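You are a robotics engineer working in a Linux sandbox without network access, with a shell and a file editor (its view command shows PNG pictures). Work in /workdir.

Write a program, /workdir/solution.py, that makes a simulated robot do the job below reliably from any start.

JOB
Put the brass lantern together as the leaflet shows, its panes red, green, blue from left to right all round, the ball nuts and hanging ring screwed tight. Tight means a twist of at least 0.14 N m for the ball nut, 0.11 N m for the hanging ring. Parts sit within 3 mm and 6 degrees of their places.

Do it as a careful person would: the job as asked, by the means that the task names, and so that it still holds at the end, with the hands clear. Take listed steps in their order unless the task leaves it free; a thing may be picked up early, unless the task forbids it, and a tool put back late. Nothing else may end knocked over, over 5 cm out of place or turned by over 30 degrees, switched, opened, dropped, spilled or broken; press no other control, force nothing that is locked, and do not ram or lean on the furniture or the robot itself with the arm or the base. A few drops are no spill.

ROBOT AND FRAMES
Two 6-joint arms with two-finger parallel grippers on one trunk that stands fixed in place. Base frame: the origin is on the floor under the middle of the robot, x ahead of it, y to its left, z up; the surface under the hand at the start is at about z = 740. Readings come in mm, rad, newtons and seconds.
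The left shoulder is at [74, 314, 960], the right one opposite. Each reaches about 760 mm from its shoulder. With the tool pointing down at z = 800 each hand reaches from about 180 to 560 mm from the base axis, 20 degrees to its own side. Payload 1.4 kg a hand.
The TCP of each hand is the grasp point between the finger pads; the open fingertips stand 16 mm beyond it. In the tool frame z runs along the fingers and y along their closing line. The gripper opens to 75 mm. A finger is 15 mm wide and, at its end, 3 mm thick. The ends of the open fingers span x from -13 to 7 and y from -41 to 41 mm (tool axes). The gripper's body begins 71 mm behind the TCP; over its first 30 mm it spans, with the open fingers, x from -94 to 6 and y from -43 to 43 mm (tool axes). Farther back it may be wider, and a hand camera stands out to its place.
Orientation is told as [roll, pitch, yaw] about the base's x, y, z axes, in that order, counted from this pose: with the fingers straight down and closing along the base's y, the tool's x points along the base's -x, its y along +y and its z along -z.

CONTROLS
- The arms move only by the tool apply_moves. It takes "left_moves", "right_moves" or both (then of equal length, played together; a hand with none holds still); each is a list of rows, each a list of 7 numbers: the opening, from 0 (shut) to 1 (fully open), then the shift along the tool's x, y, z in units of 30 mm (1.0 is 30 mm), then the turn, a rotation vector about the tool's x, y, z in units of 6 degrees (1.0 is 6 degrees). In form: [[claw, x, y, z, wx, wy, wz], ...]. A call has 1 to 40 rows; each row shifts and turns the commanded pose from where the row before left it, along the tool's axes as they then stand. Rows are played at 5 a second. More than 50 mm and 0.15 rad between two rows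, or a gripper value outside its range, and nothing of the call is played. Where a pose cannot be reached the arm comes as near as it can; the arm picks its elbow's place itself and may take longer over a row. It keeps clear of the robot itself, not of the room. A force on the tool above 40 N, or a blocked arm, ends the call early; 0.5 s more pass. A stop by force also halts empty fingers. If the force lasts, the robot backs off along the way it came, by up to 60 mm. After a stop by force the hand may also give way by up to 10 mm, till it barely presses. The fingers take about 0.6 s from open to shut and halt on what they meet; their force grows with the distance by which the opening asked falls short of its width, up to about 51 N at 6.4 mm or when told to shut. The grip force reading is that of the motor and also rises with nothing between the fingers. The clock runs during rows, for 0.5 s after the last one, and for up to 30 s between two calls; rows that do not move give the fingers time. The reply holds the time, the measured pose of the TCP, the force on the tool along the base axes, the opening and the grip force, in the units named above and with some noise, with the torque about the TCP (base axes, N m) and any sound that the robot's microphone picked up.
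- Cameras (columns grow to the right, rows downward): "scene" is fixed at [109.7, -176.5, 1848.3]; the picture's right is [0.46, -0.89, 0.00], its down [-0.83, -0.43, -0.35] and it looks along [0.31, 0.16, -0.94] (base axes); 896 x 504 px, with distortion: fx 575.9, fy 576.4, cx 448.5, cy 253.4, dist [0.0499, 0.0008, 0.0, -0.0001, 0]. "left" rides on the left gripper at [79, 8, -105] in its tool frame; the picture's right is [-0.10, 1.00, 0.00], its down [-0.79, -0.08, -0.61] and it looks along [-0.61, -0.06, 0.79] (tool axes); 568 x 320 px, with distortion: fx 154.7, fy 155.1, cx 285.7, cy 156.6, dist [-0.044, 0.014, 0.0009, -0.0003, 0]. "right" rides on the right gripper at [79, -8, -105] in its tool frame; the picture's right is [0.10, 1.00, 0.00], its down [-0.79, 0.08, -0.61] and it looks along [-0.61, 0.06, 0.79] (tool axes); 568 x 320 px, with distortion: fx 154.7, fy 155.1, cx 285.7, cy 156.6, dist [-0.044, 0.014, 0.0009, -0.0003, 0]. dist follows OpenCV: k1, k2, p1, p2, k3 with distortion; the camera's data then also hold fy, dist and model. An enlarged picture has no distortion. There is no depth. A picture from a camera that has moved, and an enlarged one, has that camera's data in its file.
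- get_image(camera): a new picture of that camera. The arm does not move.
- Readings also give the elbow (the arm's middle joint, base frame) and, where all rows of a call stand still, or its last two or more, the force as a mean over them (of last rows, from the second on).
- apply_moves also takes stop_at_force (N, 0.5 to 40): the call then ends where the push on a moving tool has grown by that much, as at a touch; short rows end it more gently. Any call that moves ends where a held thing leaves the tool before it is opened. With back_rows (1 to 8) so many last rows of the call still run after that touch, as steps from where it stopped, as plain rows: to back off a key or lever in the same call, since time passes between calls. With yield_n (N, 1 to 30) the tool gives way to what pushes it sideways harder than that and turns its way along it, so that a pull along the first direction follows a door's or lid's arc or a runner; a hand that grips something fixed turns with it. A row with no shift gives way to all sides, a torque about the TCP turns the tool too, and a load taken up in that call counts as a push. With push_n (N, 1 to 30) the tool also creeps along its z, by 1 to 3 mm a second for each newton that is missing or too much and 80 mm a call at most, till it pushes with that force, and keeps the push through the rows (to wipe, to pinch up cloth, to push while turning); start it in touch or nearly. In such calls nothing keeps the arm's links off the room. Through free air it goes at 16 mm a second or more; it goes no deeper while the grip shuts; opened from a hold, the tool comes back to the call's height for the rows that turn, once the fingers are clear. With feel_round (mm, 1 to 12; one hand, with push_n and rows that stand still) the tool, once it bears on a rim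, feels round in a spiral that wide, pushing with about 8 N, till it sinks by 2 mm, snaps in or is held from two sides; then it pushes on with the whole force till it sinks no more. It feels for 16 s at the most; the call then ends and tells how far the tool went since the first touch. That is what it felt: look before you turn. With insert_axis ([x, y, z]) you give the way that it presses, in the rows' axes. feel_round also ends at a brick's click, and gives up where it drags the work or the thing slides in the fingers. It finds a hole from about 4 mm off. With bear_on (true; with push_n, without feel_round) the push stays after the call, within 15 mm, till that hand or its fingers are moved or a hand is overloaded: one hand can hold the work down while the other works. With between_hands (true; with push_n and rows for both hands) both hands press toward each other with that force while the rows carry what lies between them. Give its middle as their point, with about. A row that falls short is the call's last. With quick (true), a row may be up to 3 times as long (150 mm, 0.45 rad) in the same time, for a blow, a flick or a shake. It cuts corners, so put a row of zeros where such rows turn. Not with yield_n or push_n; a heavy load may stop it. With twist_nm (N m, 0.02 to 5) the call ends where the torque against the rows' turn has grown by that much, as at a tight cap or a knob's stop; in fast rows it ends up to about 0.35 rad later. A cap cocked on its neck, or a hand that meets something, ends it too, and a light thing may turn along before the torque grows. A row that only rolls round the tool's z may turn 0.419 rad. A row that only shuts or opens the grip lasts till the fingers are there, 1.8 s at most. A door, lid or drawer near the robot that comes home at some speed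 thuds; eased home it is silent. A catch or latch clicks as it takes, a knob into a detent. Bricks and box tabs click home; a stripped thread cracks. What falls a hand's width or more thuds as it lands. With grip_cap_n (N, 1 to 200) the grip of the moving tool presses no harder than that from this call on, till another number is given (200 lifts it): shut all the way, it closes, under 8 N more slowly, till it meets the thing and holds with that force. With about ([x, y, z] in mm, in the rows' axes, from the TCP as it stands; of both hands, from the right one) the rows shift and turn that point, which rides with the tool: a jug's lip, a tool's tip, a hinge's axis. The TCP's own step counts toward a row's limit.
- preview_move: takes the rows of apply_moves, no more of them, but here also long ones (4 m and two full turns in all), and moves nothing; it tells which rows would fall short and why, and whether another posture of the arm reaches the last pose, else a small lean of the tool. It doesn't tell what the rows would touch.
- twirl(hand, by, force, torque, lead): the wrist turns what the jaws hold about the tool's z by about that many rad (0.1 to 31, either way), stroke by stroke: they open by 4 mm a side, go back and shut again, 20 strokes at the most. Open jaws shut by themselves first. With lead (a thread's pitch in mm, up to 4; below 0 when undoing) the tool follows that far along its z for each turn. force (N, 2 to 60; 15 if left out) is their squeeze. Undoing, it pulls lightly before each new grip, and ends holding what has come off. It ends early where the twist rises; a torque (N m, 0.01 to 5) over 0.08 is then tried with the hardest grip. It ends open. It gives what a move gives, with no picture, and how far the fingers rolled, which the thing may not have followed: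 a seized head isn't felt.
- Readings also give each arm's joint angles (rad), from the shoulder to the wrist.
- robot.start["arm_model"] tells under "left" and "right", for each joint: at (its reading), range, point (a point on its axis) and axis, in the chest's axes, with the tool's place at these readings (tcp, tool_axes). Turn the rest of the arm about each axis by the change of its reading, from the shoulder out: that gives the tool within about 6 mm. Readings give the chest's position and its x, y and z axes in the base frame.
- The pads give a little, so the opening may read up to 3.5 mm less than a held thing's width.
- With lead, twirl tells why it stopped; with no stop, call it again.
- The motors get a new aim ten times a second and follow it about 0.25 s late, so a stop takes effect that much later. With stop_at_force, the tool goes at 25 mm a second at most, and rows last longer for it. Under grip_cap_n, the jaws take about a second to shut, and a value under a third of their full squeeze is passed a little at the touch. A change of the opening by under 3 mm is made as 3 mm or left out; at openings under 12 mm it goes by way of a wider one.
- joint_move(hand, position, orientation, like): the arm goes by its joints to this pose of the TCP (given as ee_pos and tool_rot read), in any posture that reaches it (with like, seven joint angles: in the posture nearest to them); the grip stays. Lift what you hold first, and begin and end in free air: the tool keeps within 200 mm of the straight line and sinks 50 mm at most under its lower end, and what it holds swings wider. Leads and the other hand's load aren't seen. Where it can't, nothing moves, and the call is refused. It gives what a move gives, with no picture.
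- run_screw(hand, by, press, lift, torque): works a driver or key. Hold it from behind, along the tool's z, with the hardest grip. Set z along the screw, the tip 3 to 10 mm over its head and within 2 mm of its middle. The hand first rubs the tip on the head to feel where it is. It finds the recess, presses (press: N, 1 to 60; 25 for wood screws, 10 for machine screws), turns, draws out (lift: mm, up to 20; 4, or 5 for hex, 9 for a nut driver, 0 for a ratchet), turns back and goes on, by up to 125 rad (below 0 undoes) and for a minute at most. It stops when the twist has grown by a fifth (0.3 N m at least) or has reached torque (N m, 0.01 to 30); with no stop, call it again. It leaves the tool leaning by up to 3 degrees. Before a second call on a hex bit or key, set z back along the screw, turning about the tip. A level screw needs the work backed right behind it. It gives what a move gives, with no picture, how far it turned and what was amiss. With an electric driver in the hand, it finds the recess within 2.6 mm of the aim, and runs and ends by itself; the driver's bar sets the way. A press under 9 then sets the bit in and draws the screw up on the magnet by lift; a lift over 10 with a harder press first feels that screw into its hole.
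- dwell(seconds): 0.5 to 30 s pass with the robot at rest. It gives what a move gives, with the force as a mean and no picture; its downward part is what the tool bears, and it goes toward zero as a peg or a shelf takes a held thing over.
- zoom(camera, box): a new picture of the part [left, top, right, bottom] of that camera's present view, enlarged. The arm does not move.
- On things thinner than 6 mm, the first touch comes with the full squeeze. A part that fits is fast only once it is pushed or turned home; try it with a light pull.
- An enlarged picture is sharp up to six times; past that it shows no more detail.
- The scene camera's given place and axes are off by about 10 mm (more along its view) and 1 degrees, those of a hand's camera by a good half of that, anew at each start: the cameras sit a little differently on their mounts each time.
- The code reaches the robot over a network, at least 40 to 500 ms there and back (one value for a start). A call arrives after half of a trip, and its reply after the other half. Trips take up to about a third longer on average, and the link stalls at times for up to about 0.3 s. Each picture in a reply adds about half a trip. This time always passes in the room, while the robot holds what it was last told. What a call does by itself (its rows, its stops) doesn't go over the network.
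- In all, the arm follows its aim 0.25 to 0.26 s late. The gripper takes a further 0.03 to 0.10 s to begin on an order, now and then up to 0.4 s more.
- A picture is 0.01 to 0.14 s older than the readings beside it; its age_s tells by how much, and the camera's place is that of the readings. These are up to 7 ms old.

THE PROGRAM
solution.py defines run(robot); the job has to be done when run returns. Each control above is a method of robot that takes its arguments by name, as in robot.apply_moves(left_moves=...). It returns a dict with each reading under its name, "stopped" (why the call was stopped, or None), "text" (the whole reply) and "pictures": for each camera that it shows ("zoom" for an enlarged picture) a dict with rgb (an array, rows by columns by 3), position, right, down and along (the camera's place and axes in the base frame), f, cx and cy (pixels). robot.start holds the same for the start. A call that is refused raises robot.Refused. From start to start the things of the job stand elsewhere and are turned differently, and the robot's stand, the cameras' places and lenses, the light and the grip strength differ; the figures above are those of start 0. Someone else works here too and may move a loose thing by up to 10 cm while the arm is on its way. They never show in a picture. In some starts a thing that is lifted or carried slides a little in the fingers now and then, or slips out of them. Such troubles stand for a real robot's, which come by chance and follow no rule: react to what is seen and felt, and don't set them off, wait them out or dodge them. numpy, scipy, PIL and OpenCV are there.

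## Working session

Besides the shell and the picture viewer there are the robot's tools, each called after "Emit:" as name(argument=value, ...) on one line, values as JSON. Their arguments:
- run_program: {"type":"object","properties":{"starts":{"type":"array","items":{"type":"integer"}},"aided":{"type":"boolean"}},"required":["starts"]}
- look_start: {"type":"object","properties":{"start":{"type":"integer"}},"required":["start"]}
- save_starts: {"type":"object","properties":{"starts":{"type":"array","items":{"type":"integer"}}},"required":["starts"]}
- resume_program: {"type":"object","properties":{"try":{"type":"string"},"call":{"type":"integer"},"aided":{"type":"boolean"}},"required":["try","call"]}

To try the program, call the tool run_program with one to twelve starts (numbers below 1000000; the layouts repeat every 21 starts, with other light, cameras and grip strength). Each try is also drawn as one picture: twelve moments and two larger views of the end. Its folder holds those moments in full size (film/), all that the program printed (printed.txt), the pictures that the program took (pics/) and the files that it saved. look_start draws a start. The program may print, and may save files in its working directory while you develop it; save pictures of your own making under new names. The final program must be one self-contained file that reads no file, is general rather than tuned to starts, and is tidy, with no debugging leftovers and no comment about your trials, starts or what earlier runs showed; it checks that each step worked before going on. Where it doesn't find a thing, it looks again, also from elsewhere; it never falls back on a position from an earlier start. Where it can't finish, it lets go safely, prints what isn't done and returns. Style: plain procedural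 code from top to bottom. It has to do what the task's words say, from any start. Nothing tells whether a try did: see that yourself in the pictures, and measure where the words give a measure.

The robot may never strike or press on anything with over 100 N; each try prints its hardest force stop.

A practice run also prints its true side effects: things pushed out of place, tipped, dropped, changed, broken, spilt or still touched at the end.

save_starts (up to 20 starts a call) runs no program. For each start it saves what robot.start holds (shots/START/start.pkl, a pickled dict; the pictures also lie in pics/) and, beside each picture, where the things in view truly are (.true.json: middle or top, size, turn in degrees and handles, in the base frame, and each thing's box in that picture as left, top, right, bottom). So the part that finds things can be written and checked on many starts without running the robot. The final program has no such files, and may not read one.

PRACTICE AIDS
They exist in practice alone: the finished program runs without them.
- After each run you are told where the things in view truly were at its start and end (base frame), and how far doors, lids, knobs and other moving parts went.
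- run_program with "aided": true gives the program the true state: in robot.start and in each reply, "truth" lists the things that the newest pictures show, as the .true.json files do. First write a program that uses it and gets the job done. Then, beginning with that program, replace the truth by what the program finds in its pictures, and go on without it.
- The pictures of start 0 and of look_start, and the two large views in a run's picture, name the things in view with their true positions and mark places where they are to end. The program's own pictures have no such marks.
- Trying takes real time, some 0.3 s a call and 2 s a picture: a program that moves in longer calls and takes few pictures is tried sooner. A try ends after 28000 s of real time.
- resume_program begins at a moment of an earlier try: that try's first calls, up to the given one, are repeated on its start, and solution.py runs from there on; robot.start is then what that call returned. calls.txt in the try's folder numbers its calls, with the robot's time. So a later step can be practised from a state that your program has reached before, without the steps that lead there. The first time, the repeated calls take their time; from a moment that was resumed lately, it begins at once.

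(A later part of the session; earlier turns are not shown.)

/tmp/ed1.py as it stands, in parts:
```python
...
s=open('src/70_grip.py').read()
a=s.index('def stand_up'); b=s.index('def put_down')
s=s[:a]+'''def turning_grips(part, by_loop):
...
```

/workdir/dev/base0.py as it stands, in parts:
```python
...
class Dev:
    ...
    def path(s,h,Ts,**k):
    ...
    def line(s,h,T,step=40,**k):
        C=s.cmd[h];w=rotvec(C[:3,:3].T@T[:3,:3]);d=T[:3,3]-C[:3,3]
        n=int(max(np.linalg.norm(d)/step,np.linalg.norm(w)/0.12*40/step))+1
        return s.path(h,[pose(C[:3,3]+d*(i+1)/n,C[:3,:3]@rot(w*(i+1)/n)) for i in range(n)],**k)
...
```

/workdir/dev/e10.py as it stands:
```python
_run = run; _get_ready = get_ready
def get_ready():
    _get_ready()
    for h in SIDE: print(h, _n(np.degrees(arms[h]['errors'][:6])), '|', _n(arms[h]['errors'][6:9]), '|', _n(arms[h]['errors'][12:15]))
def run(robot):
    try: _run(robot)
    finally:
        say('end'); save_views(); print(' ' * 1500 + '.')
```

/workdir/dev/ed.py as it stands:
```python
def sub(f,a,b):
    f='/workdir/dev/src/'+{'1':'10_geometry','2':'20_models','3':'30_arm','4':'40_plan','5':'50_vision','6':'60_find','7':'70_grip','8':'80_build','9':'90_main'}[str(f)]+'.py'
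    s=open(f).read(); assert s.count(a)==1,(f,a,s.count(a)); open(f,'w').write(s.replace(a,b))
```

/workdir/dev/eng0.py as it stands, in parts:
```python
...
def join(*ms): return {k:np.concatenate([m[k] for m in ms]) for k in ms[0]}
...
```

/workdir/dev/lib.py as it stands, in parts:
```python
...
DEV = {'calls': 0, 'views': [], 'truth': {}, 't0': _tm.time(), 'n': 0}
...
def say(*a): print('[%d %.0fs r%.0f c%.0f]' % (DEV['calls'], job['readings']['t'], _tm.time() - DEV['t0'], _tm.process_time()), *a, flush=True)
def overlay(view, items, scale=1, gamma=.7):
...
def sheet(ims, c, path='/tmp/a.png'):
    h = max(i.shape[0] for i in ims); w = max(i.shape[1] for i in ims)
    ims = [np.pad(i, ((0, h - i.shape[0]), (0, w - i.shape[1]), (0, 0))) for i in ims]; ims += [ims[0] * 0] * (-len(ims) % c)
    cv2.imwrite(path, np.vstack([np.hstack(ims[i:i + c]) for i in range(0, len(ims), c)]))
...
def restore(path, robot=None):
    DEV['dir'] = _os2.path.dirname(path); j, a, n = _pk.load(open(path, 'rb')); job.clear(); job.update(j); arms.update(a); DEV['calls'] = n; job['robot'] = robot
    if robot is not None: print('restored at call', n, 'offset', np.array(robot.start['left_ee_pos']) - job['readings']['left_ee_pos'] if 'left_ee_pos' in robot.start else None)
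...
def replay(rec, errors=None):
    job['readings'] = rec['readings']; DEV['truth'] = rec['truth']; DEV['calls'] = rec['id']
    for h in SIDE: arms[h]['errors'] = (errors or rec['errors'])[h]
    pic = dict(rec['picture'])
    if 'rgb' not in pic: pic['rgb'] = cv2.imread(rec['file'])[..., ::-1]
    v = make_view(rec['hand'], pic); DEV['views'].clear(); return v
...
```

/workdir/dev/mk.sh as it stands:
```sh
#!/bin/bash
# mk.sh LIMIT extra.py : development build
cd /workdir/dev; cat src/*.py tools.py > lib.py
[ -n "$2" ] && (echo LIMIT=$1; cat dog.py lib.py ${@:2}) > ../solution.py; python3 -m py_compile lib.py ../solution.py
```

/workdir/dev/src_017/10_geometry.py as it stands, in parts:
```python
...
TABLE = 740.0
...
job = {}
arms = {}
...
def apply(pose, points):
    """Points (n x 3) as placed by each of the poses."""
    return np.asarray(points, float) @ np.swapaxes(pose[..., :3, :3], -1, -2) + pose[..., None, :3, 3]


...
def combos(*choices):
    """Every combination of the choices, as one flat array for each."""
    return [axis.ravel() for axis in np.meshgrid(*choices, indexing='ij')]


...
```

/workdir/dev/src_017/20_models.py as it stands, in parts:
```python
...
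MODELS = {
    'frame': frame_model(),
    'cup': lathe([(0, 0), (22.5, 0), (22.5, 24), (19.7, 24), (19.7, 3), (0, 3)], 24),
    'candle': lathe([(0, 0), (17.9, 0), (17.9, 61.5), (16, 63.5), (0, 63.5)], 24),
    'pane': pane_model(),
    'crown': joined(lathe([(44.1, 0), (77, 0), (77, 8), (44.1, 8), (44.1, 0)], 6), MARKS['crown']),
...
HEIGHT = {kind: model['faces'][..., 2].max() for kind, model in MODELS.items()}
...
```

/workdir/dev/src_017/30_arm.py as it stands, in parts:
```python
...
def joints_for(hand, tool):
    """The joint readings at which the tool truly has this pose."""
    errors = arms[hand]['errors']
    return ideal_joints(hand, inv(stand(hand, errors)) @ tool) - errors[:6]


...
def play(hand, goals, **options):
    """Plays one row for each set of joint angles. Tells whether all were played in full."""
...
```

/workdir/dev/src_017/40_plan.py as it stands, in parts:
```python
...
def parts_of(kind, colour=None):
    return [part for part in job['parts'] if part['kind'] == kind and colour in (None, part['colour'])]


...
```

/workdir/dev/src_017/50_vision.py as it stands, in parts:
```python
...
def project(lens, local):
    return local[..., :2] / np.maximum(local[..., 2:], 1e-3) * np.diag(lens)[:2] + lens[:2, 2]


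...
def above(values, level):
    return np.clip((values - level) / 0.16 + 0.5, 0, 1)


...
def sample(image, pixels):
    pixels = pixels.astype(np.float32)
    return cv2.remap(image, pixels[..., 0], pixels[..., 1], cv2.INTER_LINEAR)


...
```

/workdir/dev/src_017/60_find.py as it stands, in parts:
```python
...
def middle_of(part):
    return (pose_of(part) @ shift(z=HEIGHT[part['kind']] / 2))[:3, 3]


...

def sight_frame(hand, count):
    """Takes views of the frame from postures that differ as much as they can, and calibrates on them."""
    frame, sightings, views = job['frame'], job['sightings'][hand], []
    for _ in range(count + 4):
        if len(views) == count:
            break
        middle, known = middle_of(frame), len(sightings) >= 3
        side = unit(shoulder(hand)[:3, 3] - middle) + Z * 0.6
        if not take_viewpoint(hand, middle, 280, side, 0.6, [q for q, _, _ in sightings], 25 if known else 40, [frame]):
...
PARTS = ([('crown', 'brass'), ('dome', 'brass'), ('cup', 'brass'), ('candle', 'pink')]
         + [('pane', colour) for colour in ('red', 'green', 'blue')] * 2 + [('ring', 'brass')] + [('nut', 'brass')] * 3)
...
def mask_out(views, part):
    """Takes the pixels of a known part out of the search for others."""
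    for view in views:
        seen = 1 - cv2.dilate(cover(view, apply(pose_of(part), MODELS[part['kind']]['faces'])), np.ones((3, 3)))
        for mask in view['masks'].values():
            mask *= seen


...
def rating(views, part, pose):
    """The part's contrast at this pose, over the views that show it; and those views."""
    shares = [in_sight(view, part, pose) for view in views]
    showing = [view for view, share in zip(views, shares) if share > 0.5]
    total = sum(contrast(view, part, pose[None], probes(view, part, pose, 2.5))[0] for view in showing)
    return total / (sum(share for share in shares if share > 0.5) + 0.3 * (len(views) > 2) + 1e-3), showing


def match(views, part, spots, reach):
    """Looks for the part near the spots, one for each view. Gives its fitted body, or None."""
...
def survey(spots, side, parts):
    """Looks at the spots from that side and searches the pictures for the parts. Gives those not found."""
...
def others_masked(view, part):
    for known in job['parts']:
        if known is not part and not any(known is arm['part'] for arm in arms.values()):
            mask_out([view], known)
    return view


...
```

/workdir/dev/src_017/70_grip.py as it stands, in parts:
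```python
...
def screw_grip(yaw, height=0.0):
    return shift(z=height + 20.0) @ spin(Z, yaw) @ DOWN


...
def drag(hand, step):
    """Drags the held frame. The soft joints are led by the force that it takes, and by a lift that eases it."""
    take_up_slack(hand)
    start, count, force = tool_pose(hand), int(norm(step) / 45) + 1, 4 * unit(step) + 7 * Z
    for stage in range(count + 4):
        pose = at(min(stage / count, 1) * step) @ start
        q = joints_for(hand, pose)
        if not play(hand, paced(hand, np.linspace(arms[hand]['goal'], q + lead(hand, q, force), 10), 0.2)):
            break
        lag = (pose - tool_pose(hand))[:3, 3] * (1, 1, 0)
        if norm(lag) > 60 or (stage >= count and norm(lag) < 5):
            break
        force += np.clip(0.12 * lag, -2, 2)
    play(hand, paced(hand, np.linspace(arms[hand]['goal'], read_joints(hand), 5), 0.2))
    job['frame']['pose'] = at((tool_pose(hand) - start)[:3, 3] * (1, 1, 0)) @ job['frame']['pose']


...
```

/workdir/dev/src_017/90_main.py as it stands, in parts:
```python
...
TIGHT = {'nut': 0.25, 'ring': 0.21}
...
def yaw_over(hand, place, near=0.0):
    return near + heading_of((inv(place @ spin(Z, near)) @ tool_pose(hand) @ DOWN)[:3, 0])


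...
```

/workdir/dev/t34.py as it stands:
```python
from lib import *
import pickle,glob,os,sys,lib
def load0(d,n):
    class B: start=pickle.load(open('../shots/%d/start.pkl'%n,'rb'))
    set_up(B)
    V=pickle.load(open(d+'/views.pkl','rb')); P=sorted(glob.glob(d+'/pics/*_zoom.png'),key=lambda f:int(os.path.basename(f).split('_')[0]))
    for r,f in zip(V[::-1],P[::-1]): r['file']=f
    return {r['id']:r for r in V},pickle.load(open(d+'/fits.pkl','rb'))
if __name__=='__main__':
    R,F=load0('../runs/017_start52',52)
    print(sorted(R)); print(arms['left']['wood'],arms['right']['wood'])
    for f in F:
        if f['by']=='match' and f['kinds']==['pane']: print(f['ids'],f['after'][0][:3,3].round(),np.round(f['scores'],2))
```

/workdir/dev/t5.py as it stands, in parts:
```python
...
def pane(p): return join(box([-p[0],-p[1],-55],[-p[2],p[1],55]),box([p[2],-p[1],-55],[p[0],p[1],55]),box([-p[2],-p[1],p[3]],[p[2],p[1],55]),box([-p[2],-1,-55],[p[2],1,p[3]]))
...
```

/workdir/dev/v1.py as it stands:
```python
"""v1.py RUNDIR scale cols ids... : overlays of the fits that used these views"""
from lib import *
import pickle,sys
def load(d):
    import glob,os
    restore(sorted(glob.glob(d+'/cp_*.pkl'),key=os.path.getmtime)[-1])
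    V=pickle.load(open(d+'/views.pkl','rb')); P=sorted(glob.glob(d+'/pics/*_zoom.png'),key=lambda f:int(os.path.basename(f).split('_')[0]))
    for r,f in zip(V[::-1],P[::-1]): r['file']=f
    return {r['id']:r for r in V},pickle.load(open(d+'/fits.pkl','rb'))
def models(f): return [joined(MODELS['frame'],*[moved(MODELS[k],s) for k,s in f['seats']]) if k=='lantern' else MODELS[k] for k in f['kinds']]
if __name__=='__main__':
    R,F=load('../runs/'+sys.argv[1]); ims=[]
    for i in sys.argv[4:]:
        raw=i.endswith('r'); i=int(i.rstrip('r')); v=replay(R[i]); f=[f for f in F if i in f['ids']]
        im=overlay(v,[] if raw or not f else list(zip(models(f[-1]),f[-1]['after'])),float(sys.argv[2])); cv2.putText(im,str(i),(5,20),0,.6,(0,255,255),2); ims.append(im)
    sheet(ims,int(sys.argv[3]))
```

View /tmp/a.png

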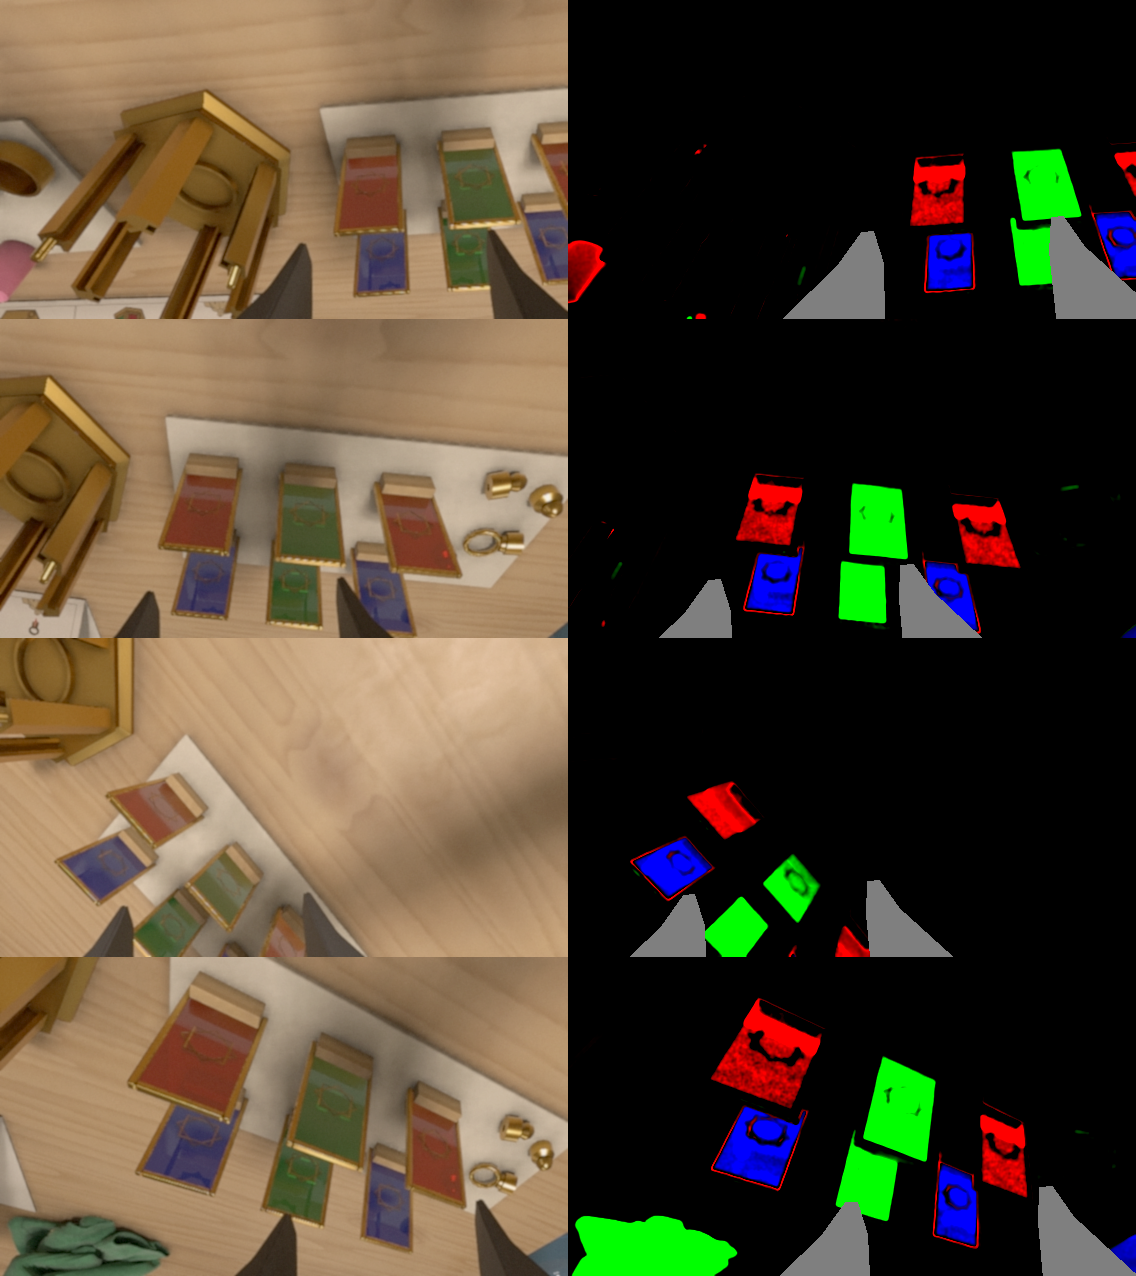

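```bash
cd /workdir/dev; cat > t36.py <<'E'
from t34 import *
import v1
out={}
for d in sorted(glob.glob('../runs/01[567]_*')):
    if not os.path.exists(d+'/views.pkl'): continue
    try: R,F=v1.load(d)
    except Exception: R,F=load0(d,52)
    S={}; last={}
    for f in F:
        if f['by'] in('match',) and f['scores'][0]>.55 and len(f['kinds'])==1: last[(f['kinds'][0],tuple(f['ids']),tuple((f['after'][0][:2,3]/40).round()))]=f
    cache={}
    for f in last.values():
        k=f['kinds'][0]
        for i in f['ids'][:2]:
            if i not in cache: cache[i]=replay(R[i])
            v=cache[i]; T=f['after'][0]
            if k=='pane':
                x,z=combos(np.linspace(-18,18,5),np.linspace(26,100,9)); P=np.c_[x,0*x,z]
            else: P=MODELS[k]['faces'].mean(1); P=P[np.random.default_rng(0).integers(len(P),size=45)]; P=P*(.85,.85,.9)+(0,0,.05*HEIGHT[k])
            u=project(v['lens'],apply(inv(v['camera'])@T,P)); ok=sample(v['masks']['red'],u[None])[0]!=0
            t=(sample(v['tints'],u[None])[0])[ok]
            if len(t)<20: continue
            m=np.median(t,0)
            if k=='pane': k2='blue' if m[1]<-.35 and m[0]<0.1 else 'green' if m[0]<0 else 'red'
            else: k2='pink' if k=='candle' else 'brass'
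            S.setdefault(k2,[]).append(t)
    out[d[8:]]={k:np.concatenate(x) for k,x in S.items()}; out[d[8:]]['wood']=arms['left']['wood']
    print(d[8:],arms['left']['wood'],' '.join('%s r%s y%s'%(k,np.percentile(out[d[8:]][k][:,0],[15,50,85]),np.percentile(out[d[8:]][k][:,1],[15,50,85])) for k in ('red','brass') if k in S),flush=True)
pickle.dump(out,open('tints.pkl','wb'))
im=np.full((900,900,3),255,np.uint8)
for o in out.values():
    for k,c in dict(brass=(0,170,220),red=(0,0,255),green=(0,160,0),blue=(255,0,0),pink=(255,0,255)).items():
        if k in o:
            for r,y in o[k][np.random.default_rng(0).integers(len(o[k]),size=500)]: cv2.circle(im,(int(450+r*350),int(450-y*350)),1,c,-1)
for t in np.arange(-1.2,1.3,.2): 
    cv2.line(im,(int(450+t*350),0),(int(450+t*350),900),(200,)*3 if abs(t)>.01 else (0,0,0)); cv2.line(im,(0,int(450+t*350)),(900,int(450+t*350)),(200,)*3 if abs(t)>.01 else (0,0,0))
cv2.imwrite('/tmp/a.png',im)
E
rm -f /tmp/a.png; python3 t36.py
```

```text
015_start2 [0.25 0.35] red r[0.1  0.19 0.51] y[-0.19 -0.06  0.09] brass r[0.08 0.12 0.23] y[0.42 0.62 0.81]
015_start24 [0.26 0.39] red r[0.13 0.35 0.6 ] y[-0.17  0.01  0.12] brass r[0.06 0.11 0.23] y[0.38 0.59 0.85]
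016_start2 [0.25 0.35] red r[0.1  0.19 0.52] y[-0.19 -0.07  0.08] brass r[0.09 0.16 0.44] y[0.45 0.66 0.92]
016_start24 [0.26 0.39] red r[0.11 0.19 0.5 ] y[-0.18 -0.07  0.09] brass r[0.07 0.13 0.36] y[0.4  0.64 0.99]
016_start28 [0.23 0.36] red r[0.14 0.38 0.59] y[-0.18  0.03  0.1 ] brass r[0.08 0.14 0.42] y[0.43 0.64 1.01]
016_start29 [0.24 0.35] red r[0.16 0.35 0.61] y[-0.18  0.04  0.1 ] brass r[0.08 0.14 0.35] y[0.41 0.63 0.96]
016_start31 [0.23 0.34] red r[0.22 0.49 0.65] y[-0.16  0.06  0.1 ] brass r[0.06 0.15 0.35] y[0.35 0.64 0.9 ]
016_start35 [0.26 0.39] red r[0.11 0.25 0.49] y[-0.17 -0.01  0.12] brass r[0.08 0.13 0.41] y[0.42 0.64 0.87]
016_start36 [0.27 0.38] red r[0.14 0.31 0.51] y[-0.15  0.06  0.16] brass r[0.07 0.13 0.28] y[0.38 0.6  0.8 ]
017_start33 [0.25 0.38] red r[0.18 0.44 0.62] y[-0.13  0.08  0.12] brass r[0.07 0.13 0.24] y[0.41 0.62 0.84]
017_start40 [0.24 0.36] red r[0.18 0.44 0.63] y[-0.15  0.06  0.12] brass r[0.07 0.12 0.24] y[0.42 0.62 0.87]
017_start43 [0.27 0.38] red r[0.22 0.55 0.68] y[-0.17  0.06  0.19] brass r[0.06 0.11 0.23] y[0.35 0.58 0.84]
017_start45 [0.23 0.38] red r[0.16 0.45 0.68] y[-0.17  0.05  0.12] brass r[0.07 0.12 0.23] y[0.39 0.6  0.84]
017_start47 [0.23 0.32] red r[0.15 0.39 0.6 ] y[-0.17  0.04  0.12] brass r[0.07 0.13 0.23] y[0.39 0.59 0.83]
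017_start49 [0.22 0.36] red r[0.19 0.44 0.65] y[-0.14  0.08  0.21] brass r[0.08 0.13 0.24] y[0.45 0.66 0.91]
017_start52 [0.27 0.37] red r[0.28 0.54 0.69] y[-0.11  0.1   0.23] brass r[-0.    0.11  0.21] y[0.15 0.53 0.82]
017_start56 [0.22 0.36] red r[0.13 0.36 0.66] y[-0.18  0.05  0.15] brass r[0.07 0.13 0.26] y[0.38 0.6  0.9 ]
```

View /tmp/a.png

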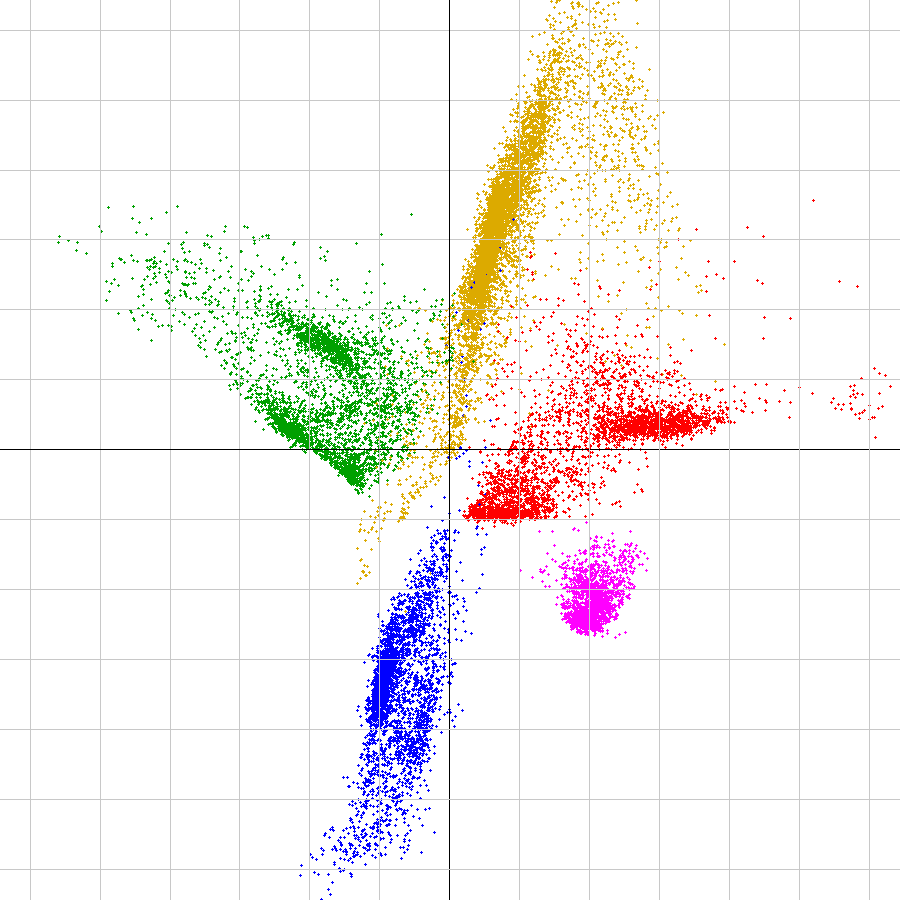

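```bash
cd /workdir; python3 - <<'E'
import glob,re,numpy as np
for d in sorted(glob.glob('runs/01[57]_start*')):
    k=None; out=[]; gp=None
    for l in open(d+'/printed.txt'):
        m=re.search(r'checkpoint (\w+)',l)
        if m: k=m.group(1)
        m=re.search(r'grip change (.*)',l)
        if m:
            v=np.array([float(x) for x in m.group(1).split()[:6]])
            if np.linalg.norm(v[:3])>5.5 or np.linalg.norm(v[3:])>5: out.append('%s %s'%(k,v.round().astype(int).tolist()))
    print(d[5:],'; '.join(out))
E
sed -n '/checkpoint 14ring/,$p' runs/017_start43/printed.txt | head -12 | cut -c1-170;  sed -n '/checkpoint 14ring/,$p' runs/017_start33/printed.txt | head -8 | cut -c1-170; sed -n 140,150p runs/017_start49/printed.txt | cut -c1-170;  sed -n 56,72p runs/017_start45/printed.txt | cut -c1-250
```

```text
015_start2 
015_start24 5pane [6, 0, 1, -1, -4, 1]
017_start33 
017_start40 3pane [-1, 1, 6, 0, 0, 1]
017_start43 
017_start45 
017_start47 
017_start49 
017_start52 
017_start56 
[771 1470s r1654 c98] checkpoint 14ring
[776 1486s r1665 c99] located ring 586.8 462.5 748.8 t89 off 1 63/63 
[784 1502s r1677 c100] grasp l ring gap 19.9 61 nudge -1.8 1.9 1.1 fit 1.7 -1.1 -1.7 0.2 -0.3 -0.1 p20
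   ! apply_moves stopped in row 5 (left hand): the held thing left the tool; the commanded pose is now the measured one []
[785 1504s r1678 c100] failed: glide left from lift
[787 1507s r1680 c100] failed: lift left from stand_up
[792 1514s r1686 c100] located ring 590.5 463.6 747.6 t93 off 5 61/61 
[798 1524s r1695 c101] grasp l ring gap 20.4 61 nudge 0.0 -0.3 -0.4 fit 0.6 -0.6 -1.0 0.3 -0.1 -0.5 p23
[804 1536s r1706 c101] put down True [298.4 505.5 759.8] tilt 100.0 yaw 8.4
[809 1545s r1714 c102] located ring 298.8 481.8 745.7 t104 off 10 63/61 
[815 1559s r1724 c102] grasp l ring gap 34.8 63 nudge -2.3 -2.6 0.6 fit -0.2 -1.6 -0.1 0.6 -0.1 -0.0 p38
[822 1579s r1743 c102] put down True [298.4 475.9 742.7] tilt 9.0 yaw 180.0
[744 1221s r1435 c98] checkpoint 14ring
[749 1234s r1447 c99] located ring 532.8 345.3 755.8 t104 off 2 62/63 
[757 1249s r1461 c100] GRASP FAILED l ring gap 53.9 60 nudge -2.9 0.4 0.4 fit -0.6 -1.9 -0.6 0.5 0.8 -0.1 p36
[762 1256s r1468 c100] located ring 528.6 349.3 754.2 t104 off 3 62/62 
[769 1266s r1478 c101] grasp l ring gap 21.2 54 nudge -2.6 1.2 2.2 fit 0.1 0.6 0.8 0.4 0.8 -0.0 p47
[776 1284s r1495 c101] put down True [313.9 452.  744.3] tilt 18.0 yaw 173.0
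[781 1291s r1503 c102] located ring 316.7 452.8 764.3 t1 off 9 60/54 
[790 1303s r1512 c102] grasp l ring gap 20.9 60 nudge 0.2 -1.5 0.3 fit -0.5 0.1 0.5 0.1 0.3 -1.7 p1
[621 1187s r1322 c84] SEATED nut
[621 1187s r1322 c84] checkpoint 12nut
[626 1201s r1332 c85] located nut 642.4 432.8 751.4 t88 off 4 53/60 
   ! apply_moves stopped in row 1 (left hand): the force on the tool passed its limit at 40 N (the readings are from after the stop); the commanded pose is now the measur
[635 1215s r1341 c86] GRASP FAILED l nut gap 39.2 57 nudge -1.9 1.6 -0.1 fit 1.0 -1.1 0.1 0.1 -0.0 -0.0 p35
[640 1222s r1346 c86] located nut 641.9 433.5 751.1 t87 off 2 57/60 
[647 1232s r1353 c87] grasp l nut gap 20.6 58 nudge -0.3 0.9 0.3 fit 0.3 0.2 -0.2 0.1 0.2 0.0 p35
[653 1247s r1366 c87] put down True [305.1 475.5 744.3] tilt 18.0 yaw 118.9
[658 1257s r1374 c88] located nut 308.2 479.9 753.4 t1 off 6 61/58 
[664 1266s r1380 c88] grasp l nut gap 21.0 58 nudge -0.2 0.6 0.3 fit -0.3 -0.2 0.5 0.4 -0.3 -0.0 p2
[674 1286s r1404 c91] steer grip change -0.2 -0.4 0.5 -0.3 0.7 -0.0 
     259 -2.7 -0.1 0.1 -0.1 -0.0 -0.8 | 67/65/57/65 
[260 464s r512 c62] checkpoint 5pane
[265 475s r521 c62] located pane 447.2 223.6 800.5 t0 off 2 64/60 
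[271 486s r529 c62] grasp l pane gap 4.2 67 nudge -0.6 -0.5 0.8 fit 0.6 0.9 0.6 0.7 0.0 0.2 p17
[284 500s r552 c64] steer grip change -0.2 -1.0 1.7 -0.1 0.1 -1.0 
     277 -0.8 16.5 123.9 0.3 0.4 -1.2 | 67/67/66/69 
     280 -0.1 2.4 117.6 -0.1 -0.1 -0.1 | 66/67/65/70 
     283 -0.4 -1.0 115.2 -0.2 -0.2 -0.0 | 66/67/65/68 
[292 520s r577 c64] enter False 115.2(-0.4 -1.0 F-2) 110.7(-0.7 -2.0 F15) 110.7(-1.4 -1.9 F16) 111.0(-2.2 -2.8 F16) 110.9(-1.1 -2.5 F17) 110.6(-1.7 -1.0 F16) 110.9(-2.0 -3.1 F16) 110.9(-0.3 -1.4 F16)
[298 523s r583 c64] steer grip change -0.0 0.2 0.3 0.1 0.1 -0.0 
     294 -0.2 -3.3 116.1 -0.8 -0.1 -0.2 | 66/66/64/71 
     297 -0.2 -0.2 116.2 0.4 0.0 0.2 | 66/66/65/70 
[302 531s r596 c64] lower True 116.0(-1.4 -2.2 F-4) 116.2(-0.2 -0.2 F1) 102.6(-0.5 -0.3 F0) 63.6(0.0 -0.1 F1) 23.5(-0.5 0.2 F1) 0.5(-0.1 0.2 F3)
[306 534s r600 c65] SEATED pane
     305 -0.1 -0.7 -0.6 -0.0 -0.0 0.4 | 66/67/56/62 
[306 534s r600 c65] checkpoint 6pane
[311 546s r610 c66] located pane 527.8 138.3 801.4 t1 off 3 63/61 
```

```bash
cd /workdir/dev; cat > t37.py <<'E'
from t34 import *
import v1
S={}
for d in sorted(glob.glob('../runs/017_*')):
    try: R,F=v1.load(d)
    except Exception: R,F=load0(d,52)
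    last={}
    for f in F:
        if f['by']=='match' and f['scores'][0]>.52 and len(f['ids'])==2 and f['ids'][0]>90: last[(f['kinds'][0],tuple(f['ids']))]=f
    for f in last.values():
        k=f['kinds'][0]; views=[replay(R[i]) for i in f['ids']]
        r,c=max((rating(views,dict(kind=k,colour=c),f['after'][0])[0],c) for c in (('red','green','blue') if k=='pane' else ('pink',) if k=='candle' else ('brass',)))
        S.setdefault(c if k=='pane' else k,[]).append(r)
for k,v in S.items(): print(k,len(v),np.sort(v)[:6],np.median(v).round(2))
E
python3 t37.py; cat > /tmp/p.py <<'E'
from ed import sub
sub(5,'''    masks = {'brass': above(yellow, 0.2) * above(red, -0.15), 'pink': above(red, 0.12) * above(-yellow, 0.24),
             'red': above(red - 0.3 * yellow, 0.13) * above(-yellow, -0.15) * above(yellow, -0.45),
''','''    masks = {'brass': above(yellow, 0.2) * above(red, -0.15) * above(yellow - 0.6 * red, 0),
             'pink': above(red, 0.12) * above(-yellow, 0.26),
             'red': above(red - 0.3 * yellow, 0.12) * above(0.5 * red - yellow, -0.08) * above(yellow, -0.36),
''')
E
PYTHONPATH=.:$PYTHONPATH python3 /tmp/p.py; bash mk.sh; python3 t37.py
```

```text
cup 6 [0.91 0.93 0.93 0.95 0.96 0.99] 0.94
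candle 8 [0.82 0.83 0.88 0.9  0.9  0.94] 0.9
blue 14 [0.34 0.36 0.37 0.38 0.39 0.4 ] 0.43
red 14 [0.34 0.35 0.36 0.37 0.4  0.41] 0.42
green 14 [0.5 0.5 0.5 0.5 0.5 0.5] 0.51
crown 7 [0.9  0.91 0.91 0.94 0.95 1.02] 0.94
nut 39 [0.74 0.81 0.84 0.85 0.88 0.88] 0.93
dome 7 [0.63 0.67 0.7  0.76 0.76 0.77] 0.76
ring 14 [0.51 0.55 0.63 0.71 0.72 0.73] 0.77
cup 6 [0.9  0.91 0.92 0.94 0.96 0.99] 0.93
candle 8 [0.79 0.79 0.84 0.87 0.88 0.91] 0.87
blue 14 [0.34 0.36 0.37 0.38 0.39 0.4 ] 0.43
red 14 [0.41 0.41 0.45 0.46 0.48 0.5 ] 0.53
green 14 [0.5 0.5 0.5 0.5 0.5 0.5] 0.51
crown 7 [0.9  0.91 0.91 0.94 0.95 1.02] 0.94
nut 39 [0.74 0.81 0.84 0.85 0.88 0.88] 0.93
dome 7 [0.63 0.67 0.7  0.76 0.76 0.77] 0.76
ring 14 [0.51 0.55 0.63 0.71 0.72 0.73] 0.77
```

```bash
cd /workdir/dev; cat > t38.py <<'E'
from t34 import *
import v1,lib
_p=lib.probes
K=[1]
def probes(view,part,pose,inset):
    b,i,o=_p(view,part,pose,inset)
    return b,i,(o+(o-i)/2*(K[0]-1) if part['kind']=='pane' else o)
lib.probes=probes
S={}
for d in sorted(glob.glob('../runs/017_*'))[int(sys.argv[1])::2]:
    if '52' in d: continue
    R,F=v1.load(d)
    for cp in sorted(glob.glob(d+'/cp_*pane.pkl')):
        restore(cp); c0=DEV['calls']
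        fs=[f for f in F if f['by']=='match' and f['ids'][0]>c0]; fs=[f for f in fs if f['ids']==fs[0]['ids']]; f=max(fs,key=lambda f:f['scores'][0])
        if f['kinds']!=['pane']: continue
        part=min([p for p in parts_of('pane') if 'seat' not in p],key=lambda p:norm(p['pose'][:3,3]-f['after'][0][:3,3]))
        views=[others_masked(replay(R[i]),part) for i in f['ids']]
        for k in (1,1.8,2.6):
            K[0]=k; r=match(views,part,[middle_of(part)]*2,25)
            S.setdefault(k,[]).append((rating(views,part,f['after'][0])[0],-1,99) if r is None else (rating(views,part,f['after'][0])[0],r['score']-f['scores'][0],norm((r['pose']-f['after'][0])[:3]@(0,0,100,1))))
for k,v in S.items(): v=np.array(v); print(k,len(v),'rating',np.sort(v[:,0])[:4],np.median(v[:,0]).round(2),'dscore',np.sort(v[:,1])[[0,1,2,-2,-1]],'dist',np.sort(v[:,2])[-5:])
E
python3 t38.py 0 & python3 t38.py 1; wait
```

```text
1 18 rating [0.34 0.38 0.39 0.4 ] 0.47 dscore [-0.01 -0.   -0.    0.01  0.01] dist [0.12 0.13 0.3  0.3  0.55]
1.8 18 rating [0.37 0.44 0.45 0.46] 0.62 dscore [-0.01 -0.01 -0.01  0.    0.  ] dist [0.17 0.19 0.51 0.54 0.56]
2.6 18 rating [0.38 0.44 0.45 0.46] 0.64 dscore [-0.01 -0.01 -0.    0.    0.  ] dist [0.23 0.3  0.43 0.53 0.58]
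1 24 rating [0.33 0.36 0.4  0.42] 0.51 dscore [-0.02 -0.01 -0.01  0.    0.01] dist [0.15 0.27 0.44 0.62 0.75]
1.8 24 rating [0.36 0.39 0.42 0.46] 0.66 dscore [-0.02 -0.01 -0.01  0.    0.01] dist [0.35 0.38 0.47 0.63 1.69]
2.6 24 rating [0.36 0.39 0.44 0.46] 0.68 dscore [-0.02 -0.01 -0.01  0.01  0.01] dist [0.41 0.51 0.55 0.65 1.66]
```

```bash
cd /workdir/dev; cat > /tmp/p.py <<'E'
from ed import sub
sub(5,'''    inner, outer = (apply(inv(local), (points + sign * steps)[left != right]) for sign in (1, -1))
''','''    beyond = 2.2 if part['kind'] == 'pane' else 1
    inner, outer = (apply(inv(local), (points + share * steps)[left != right]) for share in (1, -beyond))
''')
E
PYTHONPATH=.:$PYTHONPATH python3 /tmp/p.py; bash mk.sh; cat > t39.py <<'E'
from t34 import *
import v1
S=[]
for d in sorted(glob.glob('../runs/017_*')):
    if '52' in d: continue
    R,F=v1.load(d); last={}
    for f in F:
        if f['by']=='match' and f['scores'][0]>.52 and len(f['ids'])==2 and f['ids'][0]>90 and f['kinds']==['pane']: last[tuple(f['ids'])]=f
    for f in last.values():
        views=[replay(R[i]) for i in f['ids']]
        r,c=max((rating(views,dict(kind='pane',colour=c),f['after'][0])[0],c) for c in ('red','green','blue'))
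        for v in views: S.append((rating([v],dict(kind='pane',colour=c),f['after'][0])[0],c,v))
S.sort(key=lambda s:s[0]); print([(round(float(s[0]),2),s[1]) for s in S[:14]],np.median([s[0] for s in S]))
ims=[]
for r,c,v in S[:6]: ims+=[overlay(v,[],.5),cv2.resize(np.dstack([((v['masks'][c]+.5)*255).astype(np.uint8)]*3),None,fx=.5,fy=.5)]
sheet(ims,4)
E
rm -f /tmp/a.png; python3 t39.py
```

```text
[(0.23, 'blue'), (0.31, 'blue'), (0.33, 'blue'), (0.37, 'blue'), (0.4, 'blue'), (0.4, 'blue'), (0.41, 'blue'), (0.41, 'blue'), (0.41, 'blue'), (0.42, 'blue'), (0.44, 'blue'), (0.45, 'blue'), (0.45, 'blue'), (0.48, 'blue')] 0.6293419536415277
```

View /tmp/a.png

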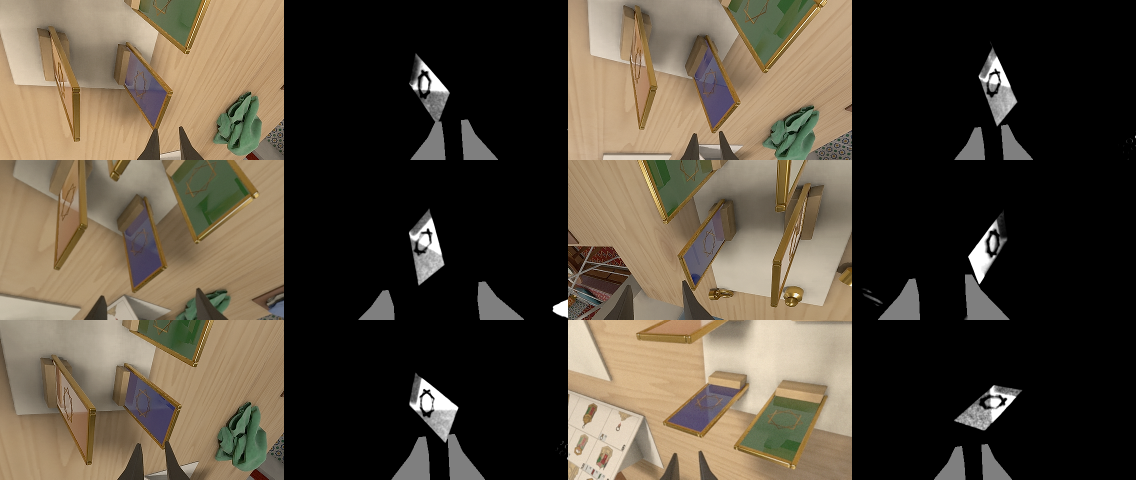

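```bash
cd /workdir/dev; cat > /tmp/p.py <<'E'
from ed import sub
sub(5,"'blue': above(-yellow, 0.42) * above(-red, 0.05)}","'blue': above(0.7 * red - yellow, 0.32) * above(-red, -0.12)}")
sub(6,'''def match(views, part, spots, reach):
    """Looks for the part near the spots, one for each view. Gives its fitted body, or None."""''','''def match(views, part, spots, reach, least):
    """Looks near the spots, one for each view, for the part with at least that rating. Gives its fitted body, or None."""''')
sub(6,"climbed = [(0.45, [], None)]","climbed = [(least, [], None)]")
sub(6,"max(climbed[0][0] - 0.15, 0.45)","max(climbed[0][0] - 0.15, least)")
sub(6,"def survey(spots, side, parts):","def survey(spots, side, parts, least):")
sub(6,'''        found = match(views, part, seen, 190)
        if found:
''','''        found = match(views, part, seen, 190, least)
        if found and found['score'] > 0.4:
''')
sub(6,'''    for x, side in ((490, (-0.5, 0, 0.85)), (420, (-0.15, 0, 1)), (560, (-0.7, 0, 0.7))):
        if missing:
            missing = survey([np.array([x, y, TABLE + 30]) for y in range(-520, 561, 135)], side, missing)
''','''    """Searches the whole table, row by row and ever less strictly."""
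    for x, slope, least in ((490, 1.7, 0.45), (560, 1, 0.42), (380, 6, 0.38), (270, 6, 0.35), (490, 1.2, 0.25)):
        if missing:
            missing = survey([np.array([x, y, TABLE + 30]) for y in range(-520, 561, 135)], (-1, 0, slope), missing, least)
''')
sub(6,"found = match(views, part, [middle_of(part)] * 2, reach)","found = match(views, part, [middle_of(part)] * 2, reach, 0.45 - 0.025 * attempt)")
sub(6,"    for reach in (25, 130, 25, 200, 25, 0, 25, 25):","    for attempt, reach in enumerate((25, 130, 25, 200, 25, 0, 25, 25)):")
E
PYTHONPATH=.:$PYTHONPATH python3 /tmp/p.py; bash mk.sh; python3 t39.py; cat > t40.py <<'E'
"""replays the first survey of runs"""
from t34 import *
import v1,time
for d in sys.argv[1:]:
    d='../runs/'+d
    try: R,F=v1.load(d)
    except Exception: R,F=load0(d,52)
    ids=sorted(i for f in F if f['by']=='match' for i in f['ids']); al=sorted(R)
    k=max(j for j,i in enumerate(al) if i in [x for f in F if f['by']=='sight_frame' for x in f['ids']] and i<ids[0])
    views=[replay(R[i]) for i in al[k+1:k+10]]
    fr=[f for f in F if f['by']=='sight_frame' and f['ids'][0]==al[k]][-1]['after'][0]
    job['parts']=[dict(kind='frame',colour='brass',pose=fr)]; mask_out(views,job['parts'][0]); out=[]
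    spots=[np.array([490,y,TABLE+30]) for y in range(-520,561,135)]
    for kind,colour in PARTS:
        p=dict(kind=kind,colour=colour); f=match(views,p,spots,190,.45)
        if f: p['pose']=f['pose']; out.append('%s %d/%d'%((colour if kind=='pane' else kind)[:3],100*rating(views,p,f['pose'])[0],100*f['score'])); mask_out(views,p)
        else: out.append(kind+' MISSING')
    print(d[8:],' '.join(out),flush=True)
E
python3 t40.py 017_start{52,33,40,43} 016_start{2,24,28} & python3 t40.py 017_start{45,47,49,56} 016_start{29,31,35,36}; wait
```

```text
[(0.51, 'red'), (0.55, 'blue'), (0.55, 'blue'), (0.56, 'red'), (0.56, 'green'), (0.57, 'blue'), (0.57, 'green'), (0.58, 'green'), (0.58, 'red'), (0.59, 'red'), (0.6, 'red'), (0.61, 'red'), (0.61, 'blue'), (0.62, 'red')] 0.6869490687306469
017_start45 cro 81/72 dom 61/63 cup 51/65 can 79/64 red 70/69 gre 69/68 blu 76/71 red 60/65 gre 62/65 blu 78/67 rin 63/67 nut 73/64 nut 74/64 nut 68/65
017_start52 cro 79/66 dom 68/58 cup 82/59 can 80/56 red 69/62 gre 66/67 blu 75/61 red 60/58 gre 78/65 blu 72/65 rin 55/64 nut 70/64 nut 67/59 nut 66/60
017_start47 cro 90/71 dom 62/64 cup 77/64 can 70/60 red 67/69 gre 79/68 blu 84/70 red 62/66 gre 53/65 blu 78/68 rin 70/66 nut 78/65 nut 75/65 nut 78/64
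017_start33 cro 75/71 dom 65/62 cup 82/65 can 68/66 red 58/65 gre 78/71 blu 73/69 red 65/63 gre 46/71 blu 74/68 rin 71/69 nut 83/65 nut 82/66 nut 83/62
017_start49 cro 82/69 dom 71/63 cup 80/64 can 78/63 red 63/61 gre 77/63 blu 73/65 red 64/58 gre 59/60 blu 77/61 rin 69/62 nut 79/60 nut 77/62 nut 69/45
017_start40 cro 76/68 dom 54/64 cup 76/66 can 78/62 red 60/63 gre 75/68 blu 77/66 red 66/59 gre 56/68 blu 73/66 rin 54/61 nut 54/58 nut 60/55 nut 62/59
017_start56 cro 83/67 dom 54/62 cup 83/62 can 76/59 red 66/66 gre 76/71 blu 73/66 red 47/66 gre 57/71 blu 68/66 rin 69/67 nut 80/65 nut 74/64 nut 76/62
017_start43 cro 72/72 dom 70/65 cup 77/64 can 77/63 red 67/68 gre 78/69 blu 77/70 red 68/66 gre 59/68 blu 75/65 rin 59/66 nut 78/67 nut 71/68 nut 68/61
016_start29 cro 83/70 dom 65/59 cup 80/63 can 74/63 red 69/66 gre 75/67 blu 74/68 red 65/64 gre 51/65 blu 78/65 rin 67/65 nut 78/64 nut 72/58 nut 69/66
016_start2 cro 80/69 dom 64/60 cup 79/63 can 68/62 red 67/68 gre 76/71 blu 83/68 red 53/64 gre 62/70 blu 74/66 rin 58/66 nut 85/64 nut 73/60 nut 68/63
016_start31 cro 80/62 dom 64/57 cup 72/59 can 80/56 red 65/68 gre 63/70 blu 84/68 red 68/68 gre 81/71 blu 76/66 rin 65/66 nut 79/69 nut 77/64 nut 67/66
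016_start24 cro 78/68 dom 61/57 cup 45/59 can 70/58 red 61/61 gre 72/63 blu 81/64 red 56/58 gre 48/60 blu 79/62 rin 60/58 nut 63/56 nut 68/54 nut 59/58
016_start28 cro 83/63 dom 66/60 cup 77/63 can 81/63 red 63/65 gre 82/67 blu 74/67 red 62/66 gre 59/64 blu 74/65 rin 70/66 nut 80/62 nut 75/64 nut 70/47
016_start35 cro 80/71 dom 52/65 cup 85/65 can 70/63 red 61/66 gre 73/67 blu 74/63 red 49/58 gre 54/67 blu 75/61 rin 60/61 nut 76/61 nut 77/59 nut 77/59
016_start36 cro 85/65 dom 82/56 cup 78/54 can 66/60 red 68/64 gre 74/70 blu 80/66 red 54/63 gre 54/69 blu 72/64 rin 60/65 nut 77/63 nut 78/63 nut 71/64
```

```bash
cd /workdir/dev; sed -i "s/4 \* unit(step) + 7 \* Z/4 * unit(step) + 6 * Z/" src/70_grip.py; cat > e12.py <<'E'
_tight2 = tighten
def tighten(hand, kind, place, yaw, last):
    r = _tight2(hand, kind, place, yaw, last)
    if DEV['start'] in (46, 48, 50, 51) and r > .8 * TIGHT[kind]:
        y0 = yaw_over(hand, place, yaw); out = []; z = None
        for k in range(12):
            play(hand, list(joints_for(hand, place @ screw_grip(np.array([y0 + .025 * k]), -0.5))))
            out.append('%d:%d' % (1000 * (yaw_over(hand, place, yaw) - y0), 100 * job['readings'][hand + '_moment'][2]))
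        say('UNDO', kind, ' '.join(out)); r = _tight2(hand, kind, place, yaw_over(hand, place, yaw), last)
    return r
E
sed -i "s/' ' \* 1500/' ' * 2400/" e10.py; bash mk.sh 3600 log.py e10.py e12.py
```

```text
(no output)
```

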